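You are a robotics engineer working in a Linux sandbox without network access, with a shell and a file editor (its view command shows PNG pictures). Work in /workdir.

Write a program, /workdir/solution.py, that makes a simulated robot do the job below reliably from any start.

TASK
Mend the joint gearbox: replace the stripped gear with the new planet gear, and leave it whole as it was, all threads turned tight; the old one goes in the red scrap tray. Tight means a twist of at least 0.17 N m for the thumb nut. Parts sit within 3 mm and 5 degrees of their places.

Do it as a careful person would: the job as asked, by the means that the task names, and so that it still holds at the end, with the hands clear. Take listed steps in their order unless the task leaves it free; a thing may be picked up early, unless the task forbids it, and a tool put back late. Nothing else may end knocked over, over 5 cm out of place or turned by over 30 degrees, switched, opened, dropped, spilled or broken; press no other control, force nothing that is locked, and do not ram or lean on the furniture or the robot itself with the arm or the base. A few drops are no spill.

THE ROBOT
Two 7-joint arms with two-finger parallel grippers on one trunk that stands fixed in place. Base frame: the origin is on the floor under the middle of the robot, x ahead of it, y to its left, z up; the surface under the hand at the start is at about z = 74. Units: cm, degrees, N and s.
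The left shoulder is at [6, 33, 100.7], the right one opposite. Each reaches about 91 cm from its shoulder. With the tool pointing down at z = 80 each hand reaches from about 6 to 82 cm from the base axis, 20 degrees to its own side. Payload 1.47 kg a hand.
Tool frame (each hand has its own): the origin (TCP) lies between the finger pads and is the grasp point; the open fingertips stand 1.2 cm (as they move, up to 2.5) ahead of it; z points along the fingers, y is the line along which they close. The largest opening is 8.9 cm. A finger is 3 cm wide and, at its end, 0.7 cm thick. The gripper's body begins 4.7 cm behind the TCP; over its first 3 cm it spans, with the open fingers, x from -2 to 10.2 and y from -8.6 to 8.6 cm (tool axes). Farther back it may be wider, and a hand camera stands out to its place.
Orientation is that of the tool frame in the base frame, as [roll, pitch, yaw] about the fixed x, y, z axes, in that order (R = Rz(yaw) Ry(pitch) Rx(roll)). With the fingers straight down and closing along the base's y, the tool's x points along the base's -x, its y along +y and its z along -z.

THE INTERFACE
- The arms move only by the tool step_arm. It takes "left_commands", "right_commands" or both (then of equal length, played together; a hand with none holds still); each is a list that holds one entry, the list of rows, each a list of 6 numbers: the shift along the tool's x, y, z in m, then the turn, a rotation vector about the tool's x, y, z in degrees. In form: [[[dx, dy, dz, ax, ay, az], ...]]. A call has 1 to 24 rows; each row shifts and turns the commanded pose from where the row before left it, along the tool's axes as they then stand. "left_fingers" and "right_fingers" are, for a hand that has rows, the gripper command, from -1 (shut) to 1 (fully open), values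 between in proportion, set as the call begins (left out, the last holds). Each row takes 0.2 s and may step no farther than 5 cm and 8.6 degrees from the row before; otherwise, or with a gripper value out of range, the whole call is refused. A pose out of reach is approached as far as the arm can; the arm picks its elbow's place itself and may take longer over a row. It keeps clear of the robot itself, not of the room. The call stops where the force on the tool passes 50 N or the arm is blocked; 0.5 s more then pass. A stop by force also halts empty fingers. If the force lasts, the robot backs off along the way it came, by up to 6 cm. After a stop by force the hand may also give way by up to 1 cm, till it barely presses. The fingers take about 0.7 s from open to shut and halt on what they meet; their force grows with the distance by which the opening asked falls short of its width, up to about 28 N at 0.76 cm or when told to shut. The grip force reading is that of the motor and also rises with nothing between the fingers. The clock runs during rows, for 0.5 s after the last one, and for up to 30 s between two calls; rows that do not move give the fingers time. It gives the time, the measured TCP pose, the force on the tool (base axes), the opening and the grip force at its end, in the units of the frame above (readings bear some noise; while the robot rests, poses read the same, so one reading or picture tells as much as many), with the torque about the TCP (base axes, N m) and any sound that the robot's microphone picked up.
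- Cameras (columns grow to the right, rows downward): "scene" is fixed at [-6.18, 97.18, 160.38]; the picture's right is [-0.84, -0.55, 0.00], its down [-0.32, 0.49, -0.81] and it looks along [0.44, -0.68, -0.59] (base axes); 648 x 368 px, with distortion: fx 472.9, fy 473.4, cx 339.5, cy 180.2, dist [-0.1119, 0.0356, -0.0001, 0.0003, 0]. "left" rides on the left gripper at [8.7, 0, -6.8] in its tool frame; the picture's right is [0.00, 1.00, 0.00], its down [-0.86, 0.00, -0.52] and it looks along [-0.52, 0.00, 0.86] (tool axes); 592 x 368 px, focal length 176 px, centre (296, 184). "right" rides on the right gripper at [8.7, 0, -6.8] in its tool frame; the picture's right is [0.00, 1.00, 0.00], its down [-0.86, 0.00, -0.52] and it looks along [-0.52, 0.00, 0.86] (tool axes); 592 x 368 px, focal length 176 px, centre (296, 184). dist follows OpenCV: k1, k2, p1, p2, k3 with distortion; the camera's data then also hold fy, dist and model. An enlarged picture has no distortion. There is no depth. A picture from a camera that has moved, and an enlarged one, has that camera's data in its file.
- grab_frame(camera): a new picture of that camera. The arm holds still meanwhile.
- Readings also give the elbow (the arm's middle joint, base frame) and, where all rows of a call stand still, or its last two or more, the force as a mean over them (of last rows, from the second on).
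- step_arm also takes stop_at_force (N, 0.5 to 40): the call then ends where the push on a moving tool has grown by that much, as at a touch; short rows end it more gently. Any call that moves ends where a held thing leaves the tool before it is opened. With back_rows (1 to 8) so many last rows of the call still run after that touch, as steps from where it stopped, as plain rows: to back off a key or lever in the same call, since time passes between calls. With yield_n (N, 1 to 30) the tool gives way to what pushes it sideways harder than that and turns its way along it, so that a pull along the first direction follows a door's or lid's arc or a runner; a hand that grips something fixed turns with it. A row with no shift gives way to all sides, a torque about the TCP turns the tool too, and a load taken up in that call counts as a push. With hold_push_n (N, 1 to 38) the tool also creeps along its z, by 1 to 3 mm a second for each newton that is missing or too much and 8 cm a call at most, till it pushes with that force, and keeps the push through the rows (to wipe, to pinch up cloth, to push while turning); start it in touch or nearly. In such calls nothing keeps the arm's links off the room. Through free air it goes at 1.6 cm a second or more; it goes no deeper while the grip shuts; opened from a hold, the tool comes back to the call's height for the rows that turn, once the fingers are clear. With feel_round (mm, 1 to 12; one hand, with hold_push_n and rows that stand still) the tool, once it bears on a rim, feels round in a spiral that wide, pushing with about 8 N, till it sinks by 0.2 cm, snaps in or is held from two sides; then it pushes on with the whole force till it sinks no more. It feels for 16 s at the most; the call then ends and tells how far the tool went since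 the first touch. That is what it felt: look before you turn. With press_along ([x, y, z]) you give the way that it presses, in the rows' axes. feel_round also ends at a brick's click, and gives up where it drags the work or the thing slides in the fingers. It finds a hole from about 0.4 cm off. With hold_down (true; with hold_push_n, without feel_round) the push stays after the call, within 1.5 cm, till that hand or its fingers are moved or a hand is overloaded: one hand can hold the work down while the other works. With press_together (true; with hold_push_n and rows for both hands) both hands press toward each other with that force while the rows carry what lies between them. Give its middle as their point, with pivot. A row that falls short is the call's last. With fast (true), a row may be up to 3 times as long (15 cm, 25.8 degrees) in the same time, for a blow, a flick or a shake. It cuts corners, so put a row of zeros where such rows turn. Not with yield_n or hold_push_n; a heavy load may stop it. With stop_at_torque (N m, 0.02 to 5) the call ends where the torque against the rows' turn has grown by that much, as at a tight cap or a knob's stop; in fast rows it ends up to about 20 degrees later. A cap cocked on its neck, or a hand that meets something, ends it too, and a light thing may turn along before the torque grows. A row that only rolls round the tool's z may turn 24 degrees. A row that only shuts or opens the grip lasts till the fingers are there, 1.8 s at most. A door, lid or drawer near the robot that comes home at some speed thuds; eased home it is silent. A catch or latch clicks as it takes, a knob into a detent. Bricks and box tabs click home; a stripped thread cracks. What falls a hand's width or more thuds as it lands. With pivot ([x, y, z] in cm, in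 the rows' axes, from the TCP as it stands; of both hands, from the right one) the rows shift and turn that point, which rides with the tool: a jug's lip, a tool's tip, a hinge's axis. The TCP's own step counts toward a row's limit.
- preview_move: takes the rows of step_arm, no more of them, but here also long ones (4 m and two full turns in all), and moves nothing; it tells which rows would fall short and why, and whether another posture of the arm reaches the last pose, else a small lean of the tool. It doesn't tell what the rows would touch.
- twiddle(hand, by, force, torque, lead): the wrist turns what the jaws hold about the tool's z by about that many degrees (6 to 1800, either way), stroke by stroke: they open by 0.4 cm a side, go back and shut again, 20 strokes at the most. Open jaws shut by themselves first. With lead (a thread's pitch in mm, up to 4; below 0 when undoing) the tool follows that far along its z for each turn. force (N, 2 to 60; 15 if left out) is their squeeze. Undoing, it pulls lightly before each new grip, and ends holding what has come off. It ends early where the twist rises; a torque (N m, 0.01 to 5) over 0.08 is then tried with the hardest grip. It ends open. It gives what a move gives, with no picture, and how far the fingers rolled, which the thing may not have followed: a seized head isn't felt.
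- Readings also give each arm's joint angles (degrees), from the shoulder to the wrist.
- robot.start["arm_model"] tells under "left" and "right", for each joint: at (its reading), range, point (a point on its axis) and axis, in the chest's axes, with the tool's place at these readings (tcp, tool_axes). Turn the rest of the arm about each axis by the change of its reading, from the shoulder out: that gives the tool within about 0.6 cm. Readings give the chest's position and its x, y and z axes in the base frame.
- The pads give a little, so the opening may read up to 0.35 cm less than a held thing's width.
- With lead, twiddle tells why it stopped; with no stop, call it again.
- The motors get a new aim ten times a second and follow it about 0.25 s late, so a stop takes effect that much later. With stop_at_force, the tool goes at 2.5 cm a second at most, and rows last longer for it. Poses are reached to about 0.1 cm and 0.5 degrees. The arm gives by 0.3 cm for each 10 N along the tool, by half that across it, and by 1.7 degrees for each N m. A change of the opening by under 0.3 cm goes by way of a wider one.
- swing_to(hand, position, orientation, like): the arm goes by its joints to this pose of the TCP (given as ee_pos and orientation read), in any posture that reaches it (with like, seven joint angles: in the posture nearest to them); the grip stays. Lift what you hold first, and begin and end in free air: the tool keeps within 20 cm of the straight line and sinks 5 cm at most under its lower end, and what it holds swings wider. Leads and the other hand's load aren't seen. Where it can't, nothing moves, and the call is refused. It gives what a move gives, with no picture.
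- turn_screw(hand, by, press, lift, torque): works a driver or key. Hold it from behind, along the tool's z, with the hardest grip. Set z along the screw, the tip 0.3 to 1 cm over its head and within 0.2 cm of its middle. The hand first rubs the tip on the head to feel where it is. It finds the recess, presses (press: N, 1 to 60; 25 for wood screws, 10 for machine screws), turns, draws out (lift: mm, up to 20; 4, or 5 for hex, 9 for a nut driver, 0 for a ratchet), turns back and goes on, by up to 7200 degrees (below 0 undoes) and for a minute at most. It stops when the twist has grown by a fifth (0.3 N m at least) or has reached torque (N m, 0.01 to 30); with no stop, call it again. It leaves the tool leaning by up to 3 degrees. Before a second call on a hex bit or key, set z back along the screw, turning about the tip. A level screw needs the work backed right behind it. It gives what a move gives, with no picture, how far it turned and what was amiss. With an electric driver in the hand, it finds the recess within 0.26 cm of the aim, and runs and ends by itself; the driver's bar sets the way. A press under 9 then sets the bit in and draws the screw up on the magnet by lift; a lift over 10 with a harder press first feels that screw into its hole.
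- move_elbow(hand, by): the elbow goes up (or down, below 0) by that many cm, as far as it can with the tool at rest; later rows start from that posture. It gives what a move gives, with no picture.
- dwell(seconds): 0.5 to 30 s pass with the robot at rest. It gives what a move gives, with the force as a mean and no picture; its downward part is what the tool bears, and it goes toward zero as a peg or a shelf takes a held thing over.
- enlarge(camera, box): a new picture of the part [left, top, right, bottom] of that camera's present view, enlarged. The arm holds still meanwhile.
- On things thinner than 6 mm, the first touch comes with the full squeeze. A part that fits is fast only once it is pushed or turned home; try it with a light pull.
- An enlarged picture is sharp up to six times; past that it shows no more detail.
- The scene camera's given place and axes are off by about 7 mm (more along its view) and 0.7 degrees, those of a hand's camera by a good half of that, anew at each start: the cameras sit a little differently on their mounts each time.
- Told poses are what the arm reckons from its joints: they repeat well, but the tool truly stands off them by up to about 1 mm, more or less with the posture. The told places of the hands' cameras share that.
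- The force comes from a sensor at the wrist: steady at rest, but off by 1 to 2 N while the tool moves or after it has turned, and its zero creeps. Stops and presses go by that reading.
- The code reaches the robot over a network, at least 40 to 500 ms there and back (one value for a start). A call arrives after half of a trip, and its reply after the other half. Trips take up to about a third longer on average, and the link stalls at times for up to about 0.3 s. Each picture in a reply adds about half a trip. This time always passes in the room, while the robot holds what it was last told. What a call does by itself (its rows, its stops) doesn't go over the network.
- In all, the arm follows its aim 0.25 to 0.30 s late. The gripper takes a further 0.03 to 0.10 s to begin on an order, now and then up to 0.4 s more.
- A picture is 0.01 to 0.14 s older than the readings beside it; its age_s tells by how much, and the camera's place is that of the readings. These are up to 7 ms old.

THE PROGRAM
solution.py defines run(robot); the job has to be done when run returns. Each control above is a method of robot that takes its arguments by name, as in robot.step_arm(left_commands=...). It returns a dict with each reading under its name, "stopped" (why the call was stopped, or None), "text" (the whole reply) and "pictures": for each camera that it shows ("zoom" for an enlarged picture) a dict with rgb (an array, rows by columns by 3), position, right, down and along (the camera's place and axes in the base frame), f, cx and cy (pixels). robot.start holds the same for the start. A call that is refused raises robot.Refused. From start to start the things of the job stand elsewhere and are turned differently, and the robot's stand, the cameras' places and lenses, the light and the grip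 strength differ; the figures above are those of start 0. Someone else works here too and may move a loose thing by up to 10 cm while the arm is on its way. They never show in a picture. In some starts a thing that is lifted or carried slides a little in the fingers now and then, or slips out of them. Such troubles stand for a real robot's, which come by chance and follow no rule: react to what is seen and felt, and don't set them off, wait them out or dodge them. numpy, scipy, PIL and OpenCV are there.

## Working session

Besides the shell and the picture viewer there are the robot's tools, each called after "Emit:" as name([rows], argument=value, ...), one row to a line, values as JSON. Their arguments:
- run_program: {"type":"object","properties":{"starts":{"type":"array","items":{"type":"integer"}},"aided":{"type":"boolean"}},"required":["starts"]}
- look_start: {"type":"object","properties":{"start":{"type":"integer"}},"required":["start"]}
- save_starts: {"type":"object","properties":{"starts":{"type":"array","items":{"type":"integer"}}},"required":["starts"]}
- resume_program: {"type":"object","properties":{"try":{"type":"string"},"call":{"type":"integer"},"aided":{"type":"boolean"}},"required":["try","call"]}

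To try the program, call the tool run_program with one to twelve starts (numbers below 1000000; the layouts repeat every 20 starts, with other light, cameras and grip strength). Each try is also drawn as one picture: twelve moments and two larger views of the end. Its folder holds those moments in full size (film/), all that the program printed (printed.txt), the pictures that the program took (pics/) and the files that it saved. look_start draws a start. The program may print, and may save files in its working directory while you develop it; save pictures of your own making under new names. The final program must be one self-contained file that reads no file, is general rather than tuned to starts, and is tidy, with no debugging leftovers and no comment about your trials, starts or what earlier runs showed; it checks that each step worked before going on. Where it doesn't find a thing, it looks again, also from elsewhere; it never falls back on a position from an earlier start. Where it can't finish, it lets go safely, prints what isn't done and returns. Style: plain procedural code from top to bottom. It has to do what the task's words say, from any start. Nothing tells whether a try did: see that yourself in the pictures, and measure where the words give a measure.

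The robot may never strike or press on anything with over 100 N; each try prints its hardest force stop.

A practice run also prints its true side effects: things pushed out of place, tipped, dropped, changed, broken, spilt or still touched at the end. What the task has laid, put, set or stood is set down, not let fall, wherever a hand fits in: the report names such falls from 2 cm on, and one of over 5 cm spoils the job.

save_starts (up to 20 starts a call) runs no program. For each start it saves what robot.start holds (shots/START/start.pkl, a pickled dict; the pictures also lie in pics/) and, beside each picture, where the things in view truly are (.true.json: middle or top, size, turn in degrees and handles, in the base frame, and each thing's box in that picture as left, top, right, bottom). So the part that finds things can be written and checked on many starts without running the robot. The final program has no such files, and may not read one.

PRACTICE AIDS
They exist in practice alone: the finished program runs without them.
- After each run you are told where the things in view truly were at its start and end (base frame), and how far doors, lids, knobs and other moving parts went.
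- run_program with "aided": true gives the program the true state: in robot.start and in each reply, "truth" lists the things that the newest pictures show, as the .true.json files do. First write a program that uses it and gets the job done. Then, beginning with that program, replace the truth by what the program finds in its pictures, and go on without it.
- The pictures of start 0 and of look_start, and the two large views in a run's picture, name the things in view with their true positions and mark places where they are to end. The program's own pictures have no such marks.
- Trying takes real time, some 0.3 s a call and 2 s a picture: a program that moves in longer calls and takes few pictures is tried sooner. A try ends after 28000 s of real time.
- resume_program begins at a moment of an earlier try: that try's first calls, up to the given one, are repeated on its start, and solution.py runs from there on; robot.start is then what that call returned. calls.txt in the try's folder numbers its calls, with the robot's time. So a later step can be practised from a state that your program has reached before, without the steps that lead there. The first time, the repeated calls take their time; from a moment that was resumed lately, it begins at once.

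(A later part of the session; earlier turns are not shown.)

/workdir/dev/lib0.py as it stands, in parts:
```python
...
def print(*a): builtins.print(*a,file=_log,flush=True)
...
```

View /tmp/a.png

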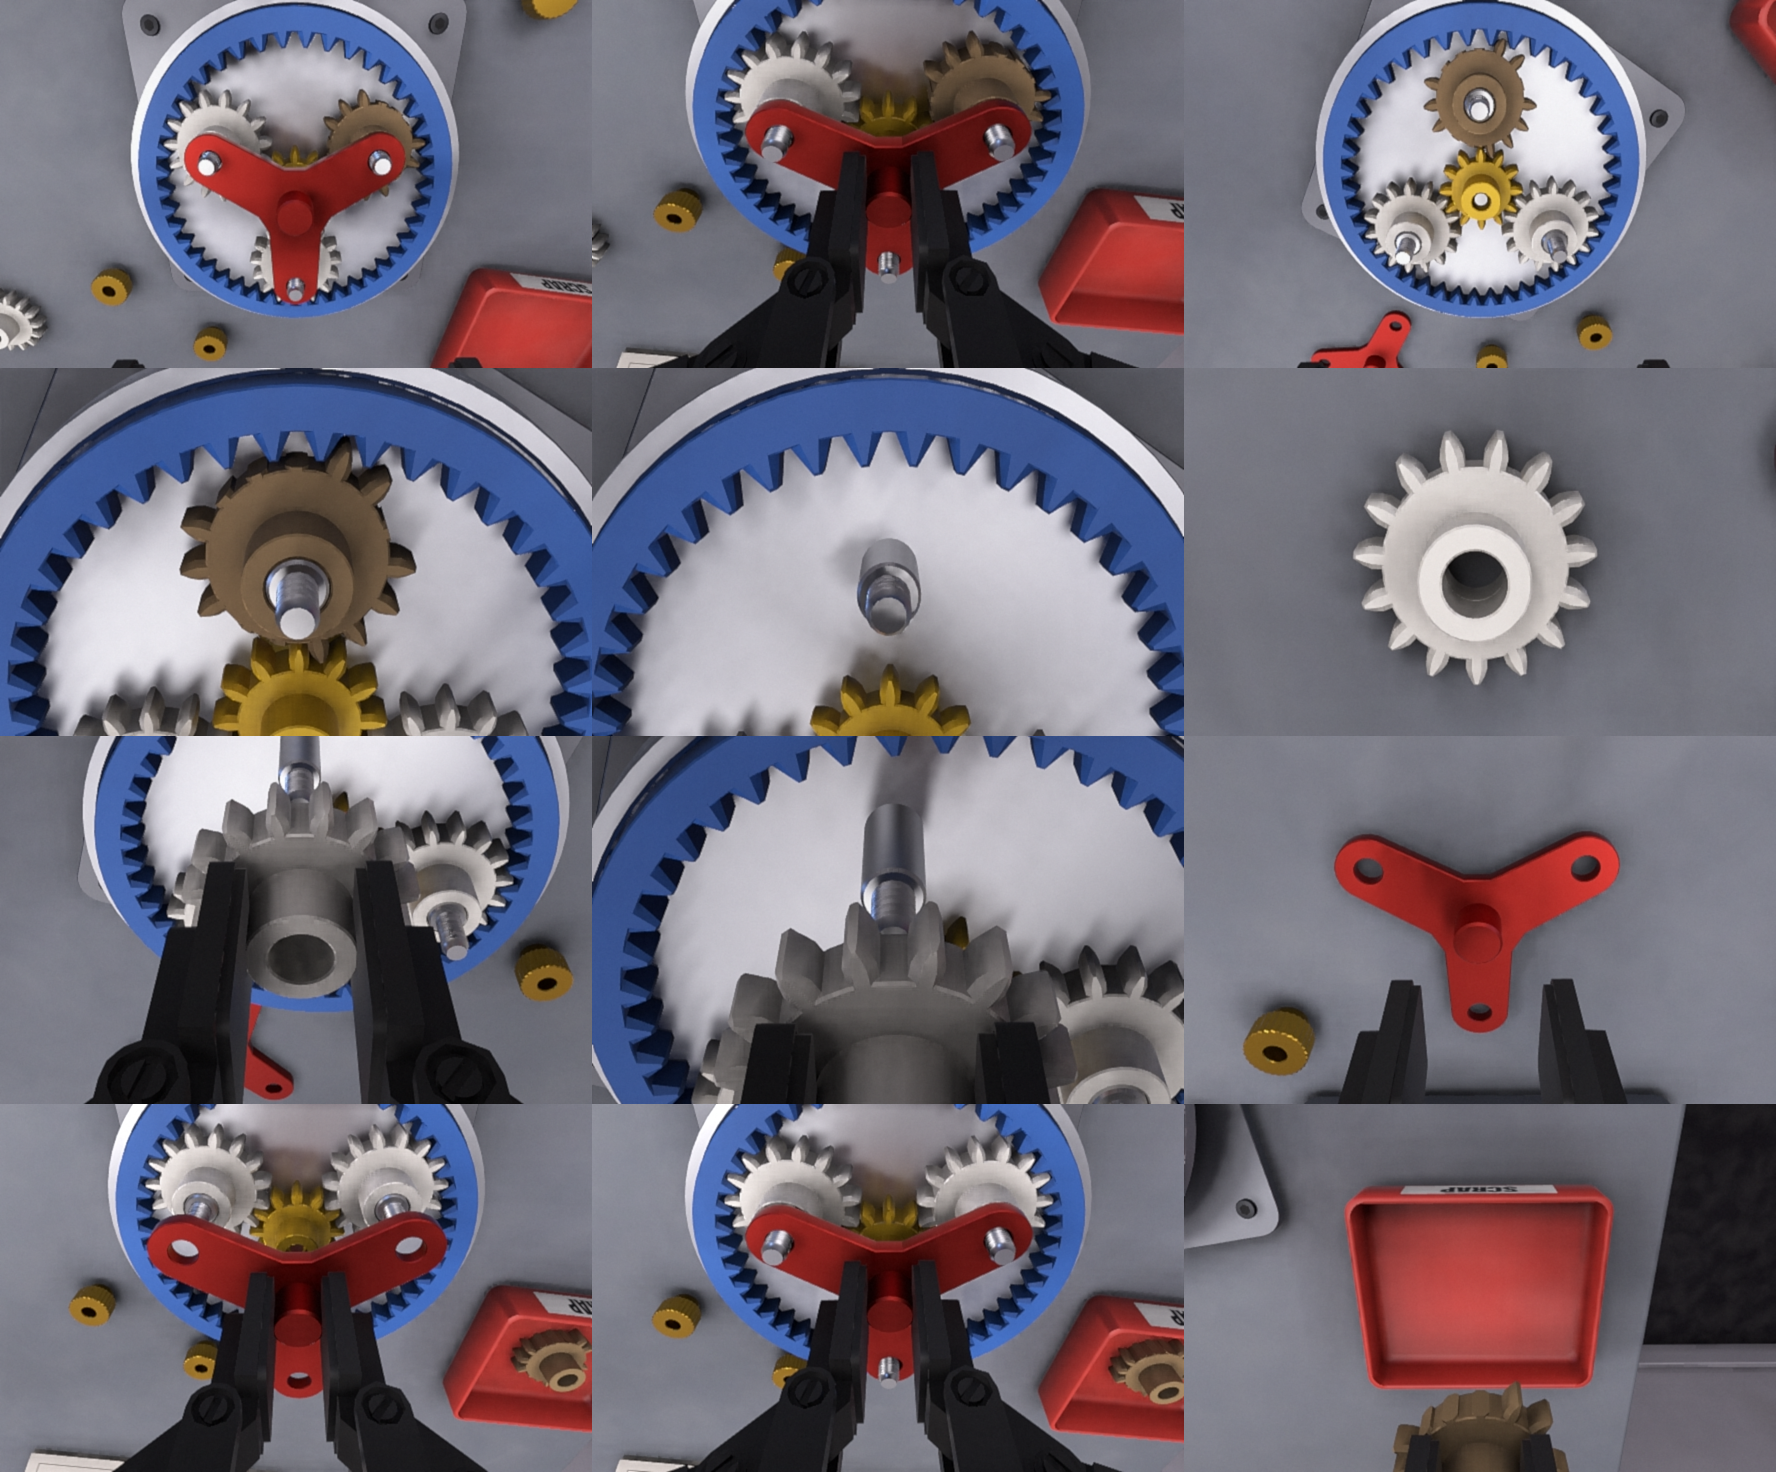

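```bash
cd /workdir && ls && cat dev/lib0.py && cat dev/aided1.py
```

```text
cams.py
dev
f.sh
mont.py
pics
runs
shots
solution.py
start0
summ.py
import numpy as np, pickle, os, time
from scipy.spatial.transform import Rotation as Rot
np.set_printoptions(precision=3,suppress=True,linewidth=150)
S={'cmd':{}}
T0=time.time()
def down(yaw):
    return Rot.from_euler('xyz',[180,0,180+yaw],degrees=True).as_matrix()
def pose(h):
    r=S['r']
    return np.array(r[h+'_ee_pos']),Rot.from_euler('xyz',r[h+'_orientation'],degrees=True).as_matrix()
def cmd(h):
    return S['cmd'].get(h) or pose(h)
def yaw_of(R): return np.degrees(np.arctan2(-R[1,0],-R[0,0]))
def show(h,tag=''):
    r=S['r']
    extra=[l for l in r['text'].split('\n') if not l.startswith(('left','right','chest','time_s'))]
    print(tag,r['time_s'],r[h+'_ee_pos'],r[h+'_orientation'],'F',r[h+'_wrist_force'],'M',r[h+'_moment'],'w',r[h+'_gripper_width'],r[h+'_finger_force'],'j',r[h+'_joint angles'][0],r[h+'_joint angles'][6],*extra)
def rows_(robot,h,rows,w=None,tag='',**kw):
    p,R=cmd(h)
    if w is not None: kw[h+'_fingers']=w/8.88*2-1
    for i in range(0,len(rows),24):
        rr=[[float(x) for x in list(np.array(r[:3])/100)+list(r[3:])] for r in rows[i:i+24]]
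        S['r']=robot.step_arm(**{h+'_commands':[rr]},**kw)
        if S['r']['stopped']: break
    for r in rows:
        p=p+R@r[:3];R=R@Rot.from_rotvec(r[3:],degrees=True).as_matrix()
    S['cmd'][h]=None if S['r']['stopped'] or 'hold_push_n' in kw or 'yield_n' in kw else (p,R)
    show(h,tag)
    st=S['r']['stopped'] or ''
    if 'left the tool' in st or 'passed its limit' in st:
        shot(robot,h,'lost');robot.dwell(seconds=2);shot(robot,h,'lost');raise SystemExit(st)
    return S['r']
def move(robot,h,p,R,step=4,tag='',**kw):
    p=np.array(p,float)
    p0,R0=cmd(h)
    rv=Rot.from_matrix(R0.T@R).as_rotvec(degrees=True)
    n=int(max(np.linalg.norm(p-p0)/step,np.linalg.norm(rv)/8))+1
    rows=[];Rc=R0
    for i in range(n):
        rows.append(list(Rc.T@(p-p0)/n)+list(rv/n))
        Rc=Rc@Rot.from_rotvec(rv/n,degrees=True).as_matrix()
    return rows_(robot,h,rows,tag=tag+str(p),**kw)
def roll(robot,h,a,dz=0,pre=0,rate=23.9,post=[],**kw):
    n=int(abs(a)/rate)+1
    return rows_(robot,h,[[0]*6]*pre+[[0,0,dz/n,0,0,a/n]]*n+post,tag='roll %d'%a,**kw)
def grip(robot,h,w):
    rows_(robot,h,[[0]*6],w=w,tag='grip')
def proj(P,x):
    d=np.array(x)-P['position']
    return np.array([P['cx']+P['f']*(d@P['right'])/(d@P['along']),P['cy']+P['f']*(d@P['down'])/(d@P['along'])])
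def zoom(robot,h,x,rad):
    p,R=pose(h)
    P=dict(position=p+R@[8.66,0,-6.78],right=R@[0,1,0],down=R@[-.856,0,-.517],along=R@[-.517,0,.856],f=175.6,cx=296,cy=184)
    u=proj(P,x); r=rad*P['f']/((np.array(x)-P['position'])@P['along'])
    z=robot.enlarge(camera=h,box=[int(u[0]-r),int(u[1]-r),int(u[0]+r),int(u[1]+r)])
    return z
def truth(r):
    T={}
    for t in r['truth']: T.setdefault(t['name'],[]).append(t)
    return T
def pt(r,*names):
    print('   T',[(t['name'][:6],t['centre'],t['yaw'],t['tilt']) for t in r['truth'] if t['name'] in names])
def j7(h): return S['r'][h+'_joint angles'][6]
def studs(T):
    c=np.array(T['joint motor'][0]['centre'][:2])
    a=T['joint motor'][0]['yaw']+90
    e=[np.array(t['centre'][:2])-4.05*np.array([np.cos(np.radians(a+i*120)),np.sin(np.radians(a+i*120))]) for i in range(3) for k in ['thumb nut','planet gear','stripped gear'] for t in T[k]]
    c=np.mean([x for x in e if np.linalg.norm(x-c)<.2]+[c],0)
    return c,a,[c+4.05*np.array([np.cos(np.radians(a+k*120)),np.sin(np.radians(a+k*120))]) for k in range(3)]
import builtins
_log=open('log.txt','a')
def print(*a): builtins.print(*a,file=_log,flush=True)
def wrap(a,p=360): return (a+p/2)%p-p/2
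def goto(robot,h,p,yaw,step=4,again=True,**kw):
    p=np.array(p,float);p0,R0=cmd(h)
    sh=np.array([6,-33 if h=='right' else 33])
    bear=lambda q: np.degrees(np.arctan2(q[1]-sh[1],q[0]-sh[0]))
    j=j7(h)+bear(p)-bear(p0)
    a=wrap(yaw_of(R0)-yaw)
    if abs(j+a)>185: a-=360*np.sign(j+a)
    n=int(max(np.linalg.norm(p-p0)/step,abs(a)/8))+1
    fix=Rot.from_matrix(R0@down(yaw_of(R0)).T).as_rotvec()
    rows=[];Rc=R0
    for i in range(1,n+1):
        Rn=Rot.from_rotvec(fix*(1-i/n)).as_matrix()@down(yaw_of(R0)-a*i/n)
        rows.append(list(Rc.T@(p-p0)/n)+list(Rot.from_matrix(Rc.T@Rn).as_rotvec(degrees=True)))
        Rc=Rn
    r=rows_(robot,h,rows+[[0]*6],tag=str(p)+str(round(yaw)),**kw)
    if not r['stopped'] and np.linalg.norm(pose(h)[0]-p)>.2 and again and np.linalg.norm(r[h+'_wrist_force'])<2.5:
        S['cmd'][h]=None
        return goto(robot,h,p,yaw,step,again=False,**kw)
    return r
SH=[]
def shot(robot,h,name,x=None,rad=0):
    z=zoom(robot,h,x,rad) if rad else robot.grab_frame(camera=h)
    P=list(z['pictures'].values())[0]
    SH.append(dict(name=name,pic=P,pose=pose(h),truth=z['truth'],x=x,hand=h))
    pickle.dump(SH[-1],open('shot_%03d_%s.pkl'%(len(SH),name),'wb'))
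    pt(z,'thumb nut','joint motor','planet gear','stripped gear','keeper plate','scrap tray','ring gear','sun gear')
    S.setdefault('T',truth(robot.start)).update(truth(z))
    return S['T']
def fwd(y): return np.array([np.cos(np.radians(y)),np.sin(np.radians(y))])
def near(T,name,p):
    return min(T[name],key=lambda t:np.linalg.norm(np.array(t['centre'][:2])-p[:2]))
def run(robot):
    S['r']=robot.start;h='right'
    G=lambda xy,z,yaw,**kw: goto(robot,h,np.r_[xy[:2],z],yaw,**kw)
    V=lambda name,xy=None,z=0,rad=0: shot(robot,h,name,None if xy is None else np.r_[xy[:2],z],rad)
    move(robot,'left',np.array([32,44,110.]),down(0))
    G([38,-6],113,0)
    T=T0=dict(V('survey'))
    for b in [[148,20,444,204],[0,20,296,204],[296,20,592,204]]:
        pickle.dump(robot.enlarge(camera=h,box=b),open('tile%d.pkl'%b[0],'wb'))
    c,a,st=studs(T)
    for yaw,f,l,z in [(0,3,0,101),(0,3,4,91),(-90,3,-4,91),(-180,3,0,91),(-180,0,0,99),(-270,0,0,89),(-135,0,0,89)]:
        G(c+f*fwd(yaw)+l*fwd(yaw+90),z,yaw); V('cal',c,79.5,8.5)
    g=np.array([t['centre'] for t in T0['planet gear'] if t['centre'][2]<77][0])[:2]
    tray=np.array(T['scrap tray'][0]['centre'][:2])
    op=np.array(T['orange plug'][0]['centre'])
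    spots=[]
    for k in range(4):
        best=None
        for x in np.arange(op[0]-13,60):
            for y in np.arange(op[1]+10,op[1]+53):
                p=np.array([x,y]);m=3 if k==0 else 0
                if 26<np.linalg.norm(p-[6,-33])<62 and np.linalg.norm(p-c)>14.5+m and np.linalg.norm(p-g)>8+m and np.linalg.norm(p-tray)>11+m and all(np.linalg.norm(p-q)>(9 if i==0 else 6) for i,q in enumerate(spots)):
                    cost=np.linalg.norm(p-c)+.2*abs(np.linalg.norm(p-[6,-33])-42)
                    if best is None or cost<best[0]: best=(cost,p)
        spots.append(best[1])
    out=lambda p: np.degrees(np.arctan2(*(c-p)[::-1]))
    for k in range(3):
        c,a,st=studs(dict(V('box',c,79.5,8.5),**{'thumb nut':[]}))
        n=st[k];yaw=yaw_of(cmd(h)[1])
        G(n,88,yaw,w=3.4)
        roll(robot,h,150-j7(h));yaw=yaw_of(cmd(h)[1])
        V('nuton',n,83,2.5)
        G(n,84.4,yaw,step=1)
        for i in range(10):
            grip(robot,h,0)
            roll(robot,h,-300,dz=-.125*300/360,post=[[0,0,-.2,0,0,0]] if i>6 else [])
            if i>6:
                if abs(S['r'][h+'_wrist_force'][2])<2: break
                rows_(robot,h,[[0,0,.2,0,0,0]])
            roll(robot,h,300,pre=2,w=3.4)
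        yaw=yaw_of(cmd(h)[1])
        G(n,88,yaw,step=1)
        V('nutheld',n,86,2.5)
        p=spots[k+1];yaw=out(p)
        G(p,88,yaw);G(p,78,yaw);G(p,76,yaw,step=.2,stop_at_force=3);grip(robot,h,4)
        G(p,90,yaw);G(c+3*fwd(yaw),91,yaw)
    yaw=a
    G(c+3*fwd(yaw),91,yaw,w=8.8);c,a,st=studs(dict(V('boxplate',c,79.5,8.5),**{'thumb nut':[]}))
    G(c,88,yaw,w=2.8);V('boxplate2',c,81.5,6)
    G(c,84.25,yaw,step=1);grip(robot,h,0);V('plategrip',c,81.5,6)
    G(c,88,yaw,step=.4);V('plateheld',c,85.2,6)
    p=spots[0];yaw=out(p);py=yaw
    G(p,88,yaw);G(p,78.5,yaw);V('plateheld',p,75.7,6);G(p,76,yaw,step=.2,stop_at_force=3);grip(robot,h,4)
    G(p,90,yaw)
    yaw=a+120+180
    G(c+3*fwd(yaw),91,yaw,w=8.8);c,a,st=studs(dict(V('boxopen',c,79.5,8.5),**{'thumb nut':[]}))
    n=st[1]
    G(n+3*fwd(yaw),88,yaw);V('oldgear',n,80,3.5)
    G(n,88,yaw,w=3.4);G(n,82.25,yaw,step=1);grip(robot,h,0);G(n,89,yaw,step=.4);V('oldheld',n,86.5,3.5)
    G(c+3*fwd(yaw),91,yaw);V('boxgap',c,79.5,8.5)
    G(n+6*fwd(yaw),89,yaw);V('gap',n,79.5,3.5)
    G([38,-6],113,0);T=V('survey2')
    tray=np.array(T['scrap tray'][0]['centre'][:2])
    G(tray,92,0);V('tray',tray,76,9);G(tray,80,0);G(tray,77,0,step=.2,stop_at_force=3);grip(robot,h,4);G(tray,92,0,w=8.8);V('tray2',tray,76,9)
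    g=np.array([t['centre'] for t in T['planet gear'] if t['centre'][2]<77][0])[:2]
    yaw=out(g)
    yaw=float(np.clip(yaw,-70,70))
    G(g+3*fwd(yaw),90,yaw);T=V('newgear',g,75.5,12)
    t=[t for t in T['planet gear'] if t['centre'][2]<77][0];g=np.array(t['centre'][:2])
    G(g+5*fwd(yaw),87,yaw);V('newgear2',g,75.5,3.5)
    G(g,87,yaw);G(g,81,yaw,w=3.6);V('newgear3',g,75.5,3.5)
    G(g,77.95,yaw,step=1);grip(robot,h,0);G(g,89,yaw);V('newheld',g,86.5,3.5)
    rel=t['yaw']-yaw
    yaw=a+300; yaw+=wrap(a+120-rel-yaw,24)
    G(n,89,yaw);V('newheld',n,86.5,3.5);V('pin',n,82,3)
    G(n,87,yaw);r=G(n,82,yaw,step=.25,stop_at_force=6);V('newin',n,80,3.5)
    if pose(h)[0][2]>82.4:
        rows_(robot,h,[[0,0,0,0,0,x] for x in [3,3,-3,-3,-3,-3,3,3]*2],hold_push_n=6);V('newin',n,80,3.5)
    grip(robot,h,3.6);G(n,89,yaw);G(c+3*fwd(yaw),91,yaw,w=8.8);V('boxnew',c,79.5,8.5)
    p=spots[0];yaw=py
    G(p+3*fwd(yaw),88,yaw);T=V('platetable',p,74.6,8)
    t=T['keeper plate'][0];p=np.array(t['centre'][:2])-1.01*fwd(t['yaw']+90);yaw=t['yaw']+90
    G(p,82,yaw,w=3);V('platetable2',p,74.6,6)
    G(p,77.35,yaw,step=1);grip(robot,h,0);G(p,88,yaw);G(c,88,a);V('plateheld',c,85.2,6);G(c,86.5,a);V('plateover',c,83,6)
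    G(c,84,a,step=.2,stop_at_force=6)
    if pose(h)[0][2]>84.45:
        rows_(robot,h,[[0]*6]*3,hold_push_n=8,feel_round=3)
    V('platein',c,81.5,6)
    grip(robot,h,2.8);G(c,89,a)
    for k in range(3):
        p=spots[k+1];yaw=out(p);n=st[k]
        G(p+3*fwd(yaw),89,yaw,w=8.8);T=V('nuttable',p,75,10);p=np.array(near(T,'thumb nut',p)['centre'][:2])
        G(p,80.5,yaw,w=3.6);V('nuttable2',p,75.5,2.5)
        G(p,76.9,yaw,step=1);grip(robot,h,0);G(p,88,yaw);G(n,88,yaw)
        roll(robot,h,-150-j7(h));yaw=yaw_of(cmd(h)[1])
        V('nutheld',n,86,2.5);V('stud',n,82.2,2.5);V('boxwide',c,79.5,9)
        G(n,86,yaw);G(n,84.4,yaw,step=.1,stop_at_force=4)
        for i in range(10):
            r=roll(robot,h,300,dz=.125*300/360,stop_at_torque=.1)
            if r['stopped']: break
            roll(robot,h,-300,pre=2,w=3.4)
            grip(robot,h,1.95)
        S['r']=robot.twiddle(hand=h,by=360,force=15,torque=.23,lead=1.25);show(h,'tw');S['cmd'][h]=None
        yaw=yaw_of(cmd(h)[1]);G(n,89,yaw)
        G(c+3*fwd(yaw),91,yaw,w=8.8);V('boxnut',c,79.5,8.5)
```

```bash
cd /workdir && ls runs && ls runs/008_start21 | head -150 && cat mont.py f.sh
```

```text
002_start0
003_start0
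004_start0
005_start0
006_start1
006_start13
006_start5
006_start9
007_start0
007_start1
007_start10
007_start14
007_start17
007_start2
007_start3
007_start4
007_start5
007_start7
007_start8
007_start9
008_start21
008_start23
008_start24
008_start25
008_start27
008_start28
008_start29
008_start30
008_start33
008_start34
008_start37
008_start39
calls.txt
film
film.png
log.txt
pics
printed.txt
shot_001_survey.pkl
shot_002_cal.pkl
shot_003_cal.pkl
shot_004_cal.pkl
shot_005_cal.pkl
shot_006_cal.pkl
shot_007_cal.pkl
shot_008_cal.pkl
shot_009_box.pkl
shot_010_nuton.pkl
shot_011_nutheld.pkl
shot_012_box.pkl
shot_013_nuton.pkl
shot_014_nutheld.pkl
shot_015_box.pkl
shot_016_nuton.pkl
shot_017_nutheld.pkl
shot_018_boxplate.pkl
shot_019_boxplate2.pkl
shot_020_plategrip.pkl
shot_021_plateheld.pkl
shot_022_plateheld.pkl
shot_023_boxopen.pkl
shot_024_oldgear.pkl
shot_025_oldheld.pkl
shot_026_boxgap.pkl
shot_027_gap.pkl
shot_028_survey2.pkl
shot_029_tray.pkl
shot_030_tray2.pkl
shot_031_newgear.pkl
shot_032_newgear2.pkl
shot_033_newgear3.pkl
shot_034_newheld.pkl
shot_035_newheld.pkl
shot_036_pin.pkl
shot_037_newin.pkl
shot_038_boxnew.pkl
shot_039_platetable.pkl
shot_040_platetable2.pkl
shot_041_plateheld.pkl
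shot_042_plateover.pkl
shot_043_platein.pkl
shot_044_nuttable.pkl
shot_045_nuttable2.pkl
shot_046_nutheld.pkl
shot_047_stud.pkl
shot_048_boxwide.pkl
shot_049_boxnut.pkl
shot_050_nuttable.pkl
shot_051_nuttable2.pkl
shot_052_nutheld.pkl
shot_053_stud.pkl
shot_054_boxwide.pkl
shot_055_boxnut.pkl
shot_056_nuttable.pkl
shot_057_nuttable2.pkl
shot_058_nutheld.pkl
shot_059_stud.pkl
shot_060_boxwide.pkl
shot_061_boxnut.pkl
solution.py
tile0.pkl
tile148.pkl
tile296.pkl
import sys,numpy as np
from PIL import Image, ImageDraw
out=sys.argv[1]; nc=int(sys.argv[2]); fs=sys.argv[3:]
ims=[Image.open(f).convert('RGB') for f in fs]
w=max(i.width for i in ims);h=max(i.height for i in ims)
M=Image.new('RGB',(w*nc,h*((len(ims)+nc-1)//nc)))
for k,(i,f) in enumerate(zip(ims,fs)):
    ImageDraw.Draw(i).text((2,2),f[-34:],fill=(0,255,0))
    M.paste(i,(w*(k%nc),h*(k//nc)))
if M.width>1800: M=M.resize((1800,M.height*1800//M.width),Image.LANCZOS)
M.save(out)
sed -E 's/\[-?1[78][0-9.]+, /[/; s/; the commanded.*//; s/\((right|left) hand\): //; s/ j [-0-9.]+ / j /; s/the force on the tool changed by as much as was asked/FORCE/' | cut -c1-220
```

```bash
cd /workdir && cat > dev/ds.py <<'E'
import pickle,glob,numpy as np,cv2
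from PIL import Image
def shots(name,runs='008'):
    out=[]
    for f in sorted(glob.glob('/workdir/runs/%s_start*/shot_*_%s.pkl'%(runs,name))):
        s=pickle.load(open(f,'rb'));s['file']=f;s['id']=f.split('/')[-2][-7:].replace('start','s').replace('_','')+'_'+f.split('shot_')[1][:3];out.append(s)
    return out
def mont(ims,nc,out='/workdir/pics/m.png',labels=None,W=1800):
    w=max(i.shape[1] for i in ims);h=max(i.shape[0] for i in ims)
    M=np.zeros((h*((len(ims)+nc-1)//nc),w*nc,3),np.uint8)
    for k,i in enumerate(ims):
        i=np.ascontiguousarray(np.clip(i,0,255).astype(np.uint8))
        if i.ndim==2:i=np.dstack([i]*3)
        if labels: cv2.putText(i,str(labels[k]),(2,12),0,.45,(0,255,0),1)
        M[h*(k//nc):h*(k//nc)+i.shape[0],w*(k%nc):w*(k%nc)+i.shape[1]]=i
    if M.shape[1]>W: M=cv2.resize(M,(W,M.shape[0]*W//M.shape[1]),interpolation=cv2.INTER_AREA)
    Image.fromarray(M).save(out)
E
cd dev && python -c "
from ds import *
S=shots('survey');mont([s['pic']['rgb'] for s in S],3,labels=[s['id'] for s in S])
print(S[0]['pic'].keys()); print(S[0]['truth'][:3])
"
```

```text
dict_keys(['position', 'right', 'down', 'along', 'f', 'cx', 'cy', 'age_s', 'rgb'])
[{'name': 'joint motor', 'centre': [36.5, -3.5, 78.2], 'size': [16.8, 16.8, 8.4], 'yaw': -81.0, 'tilt': 0, 'foot_top_z': [74.0, 82.4]}, {'name': 'ring gear', 'centre': [36.5, -3.5, 78.9], 'size': [15.0, 15.0, 1.2], 'yaw': 9.0, 'tilt': 0, 'foot_top_z': [78.3, 79.5]}, {'name': 'sun gear', 'centre': [36.5, -3.5, 79.6], 'size': [4.1, 4.1, 2.6], 'yaw': -81.0, 'tilt': 0, 'foot_top_z': [78.3, 80.9]}]
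```

View /workdir/pics/m.png

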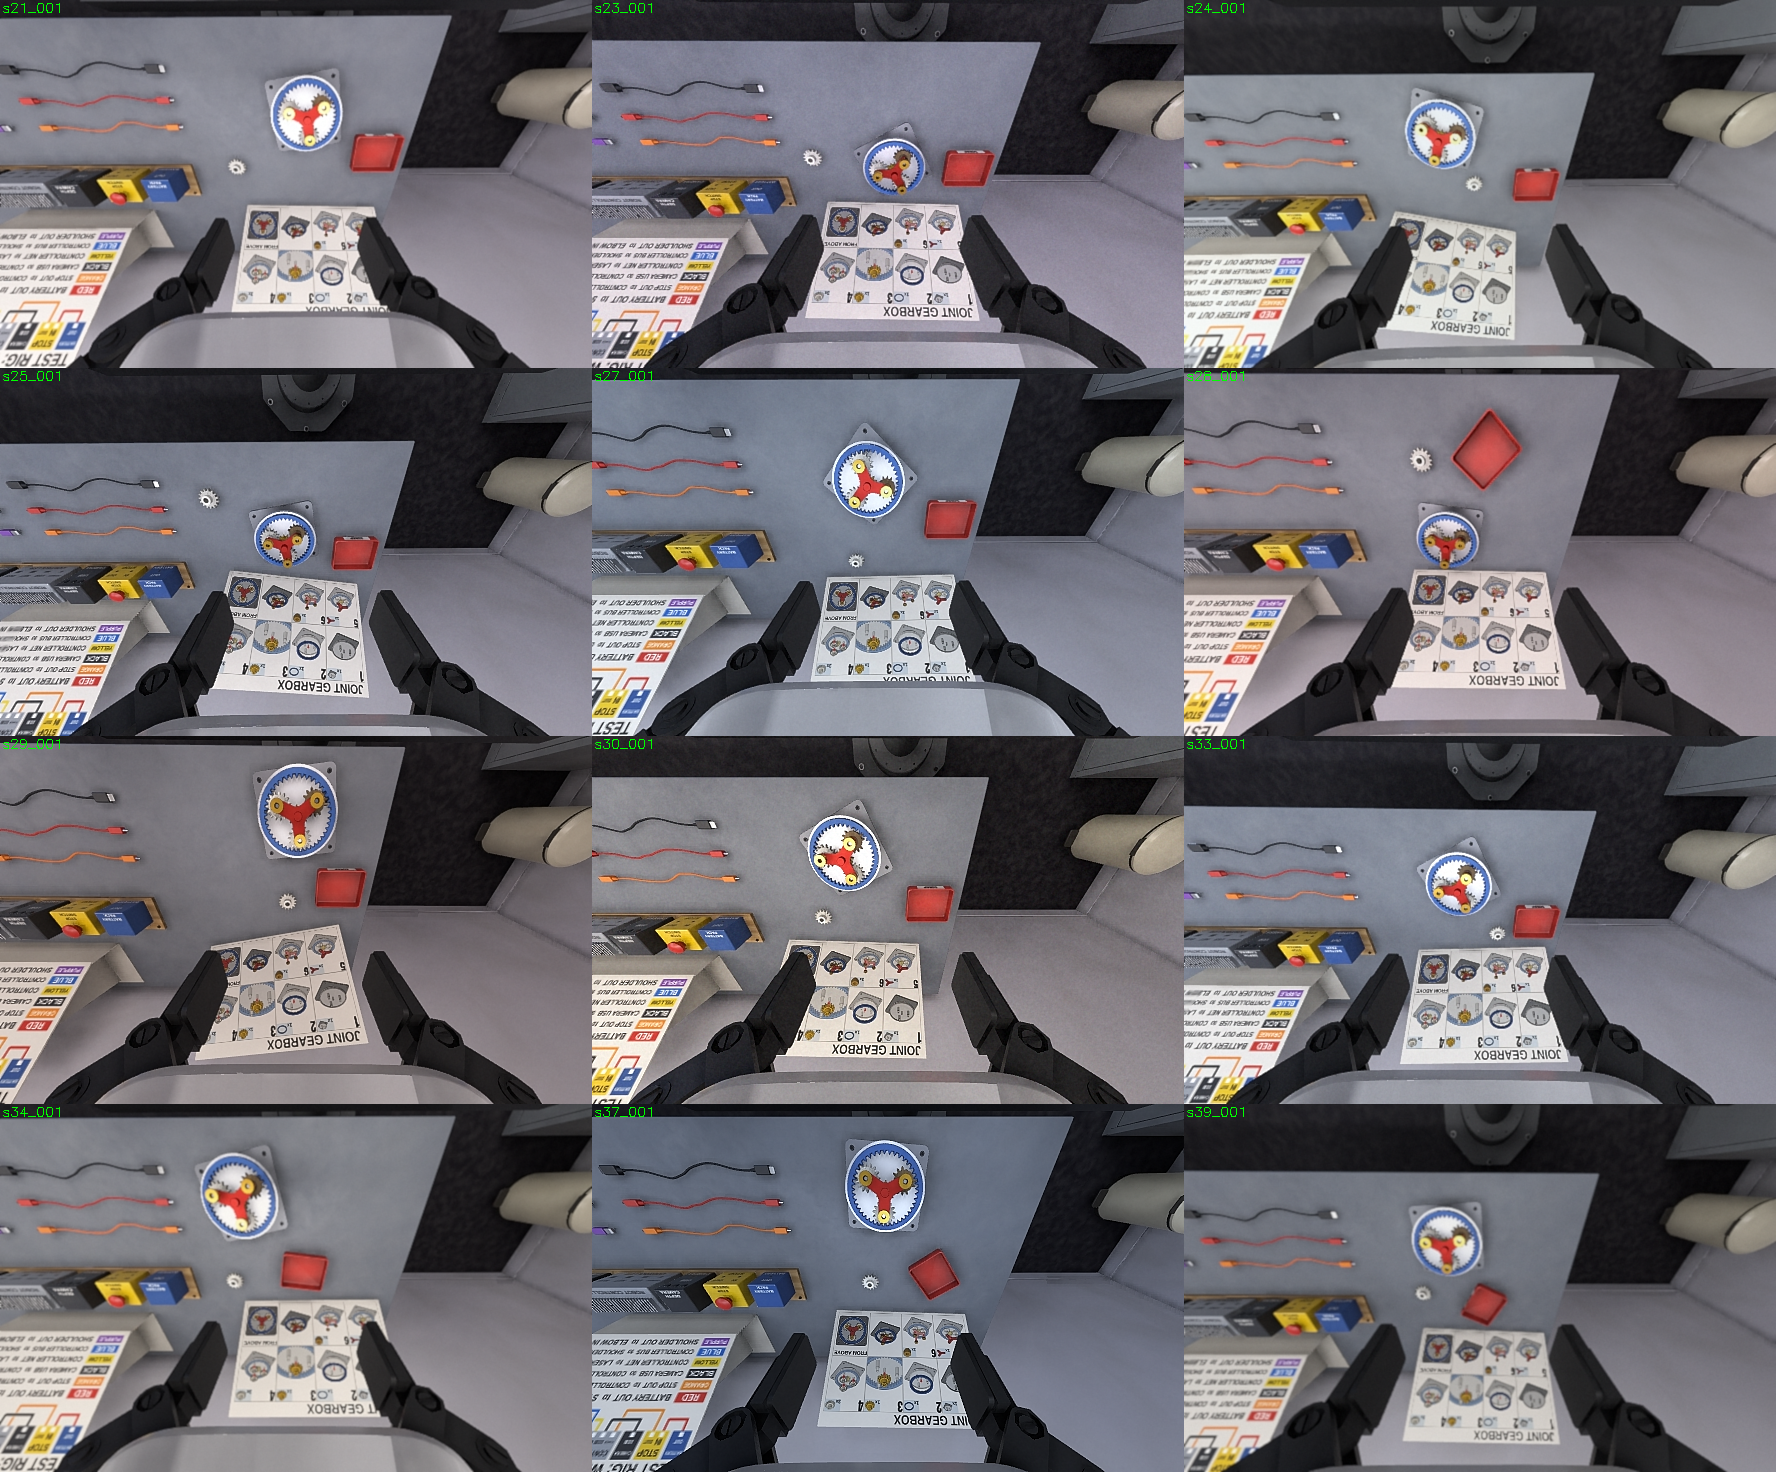

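```bash
cd /workdir/dev && python -c "
from ds import *
ims=[];L=[]
for n in 'cal box nuton nutheld boxplate plateheld boxopen oldheld boxgap gap newgear2 newheld pin platetable plateover nuttable2 stud boxwide'.split():
    s=shots(n);s=[x for x in s if 'start30' in x['file']][-1];ims.append(s['pic']['rgb']);L.append(n)
mont(ims,3,labels=L)
"
```

```text
(no output)
```

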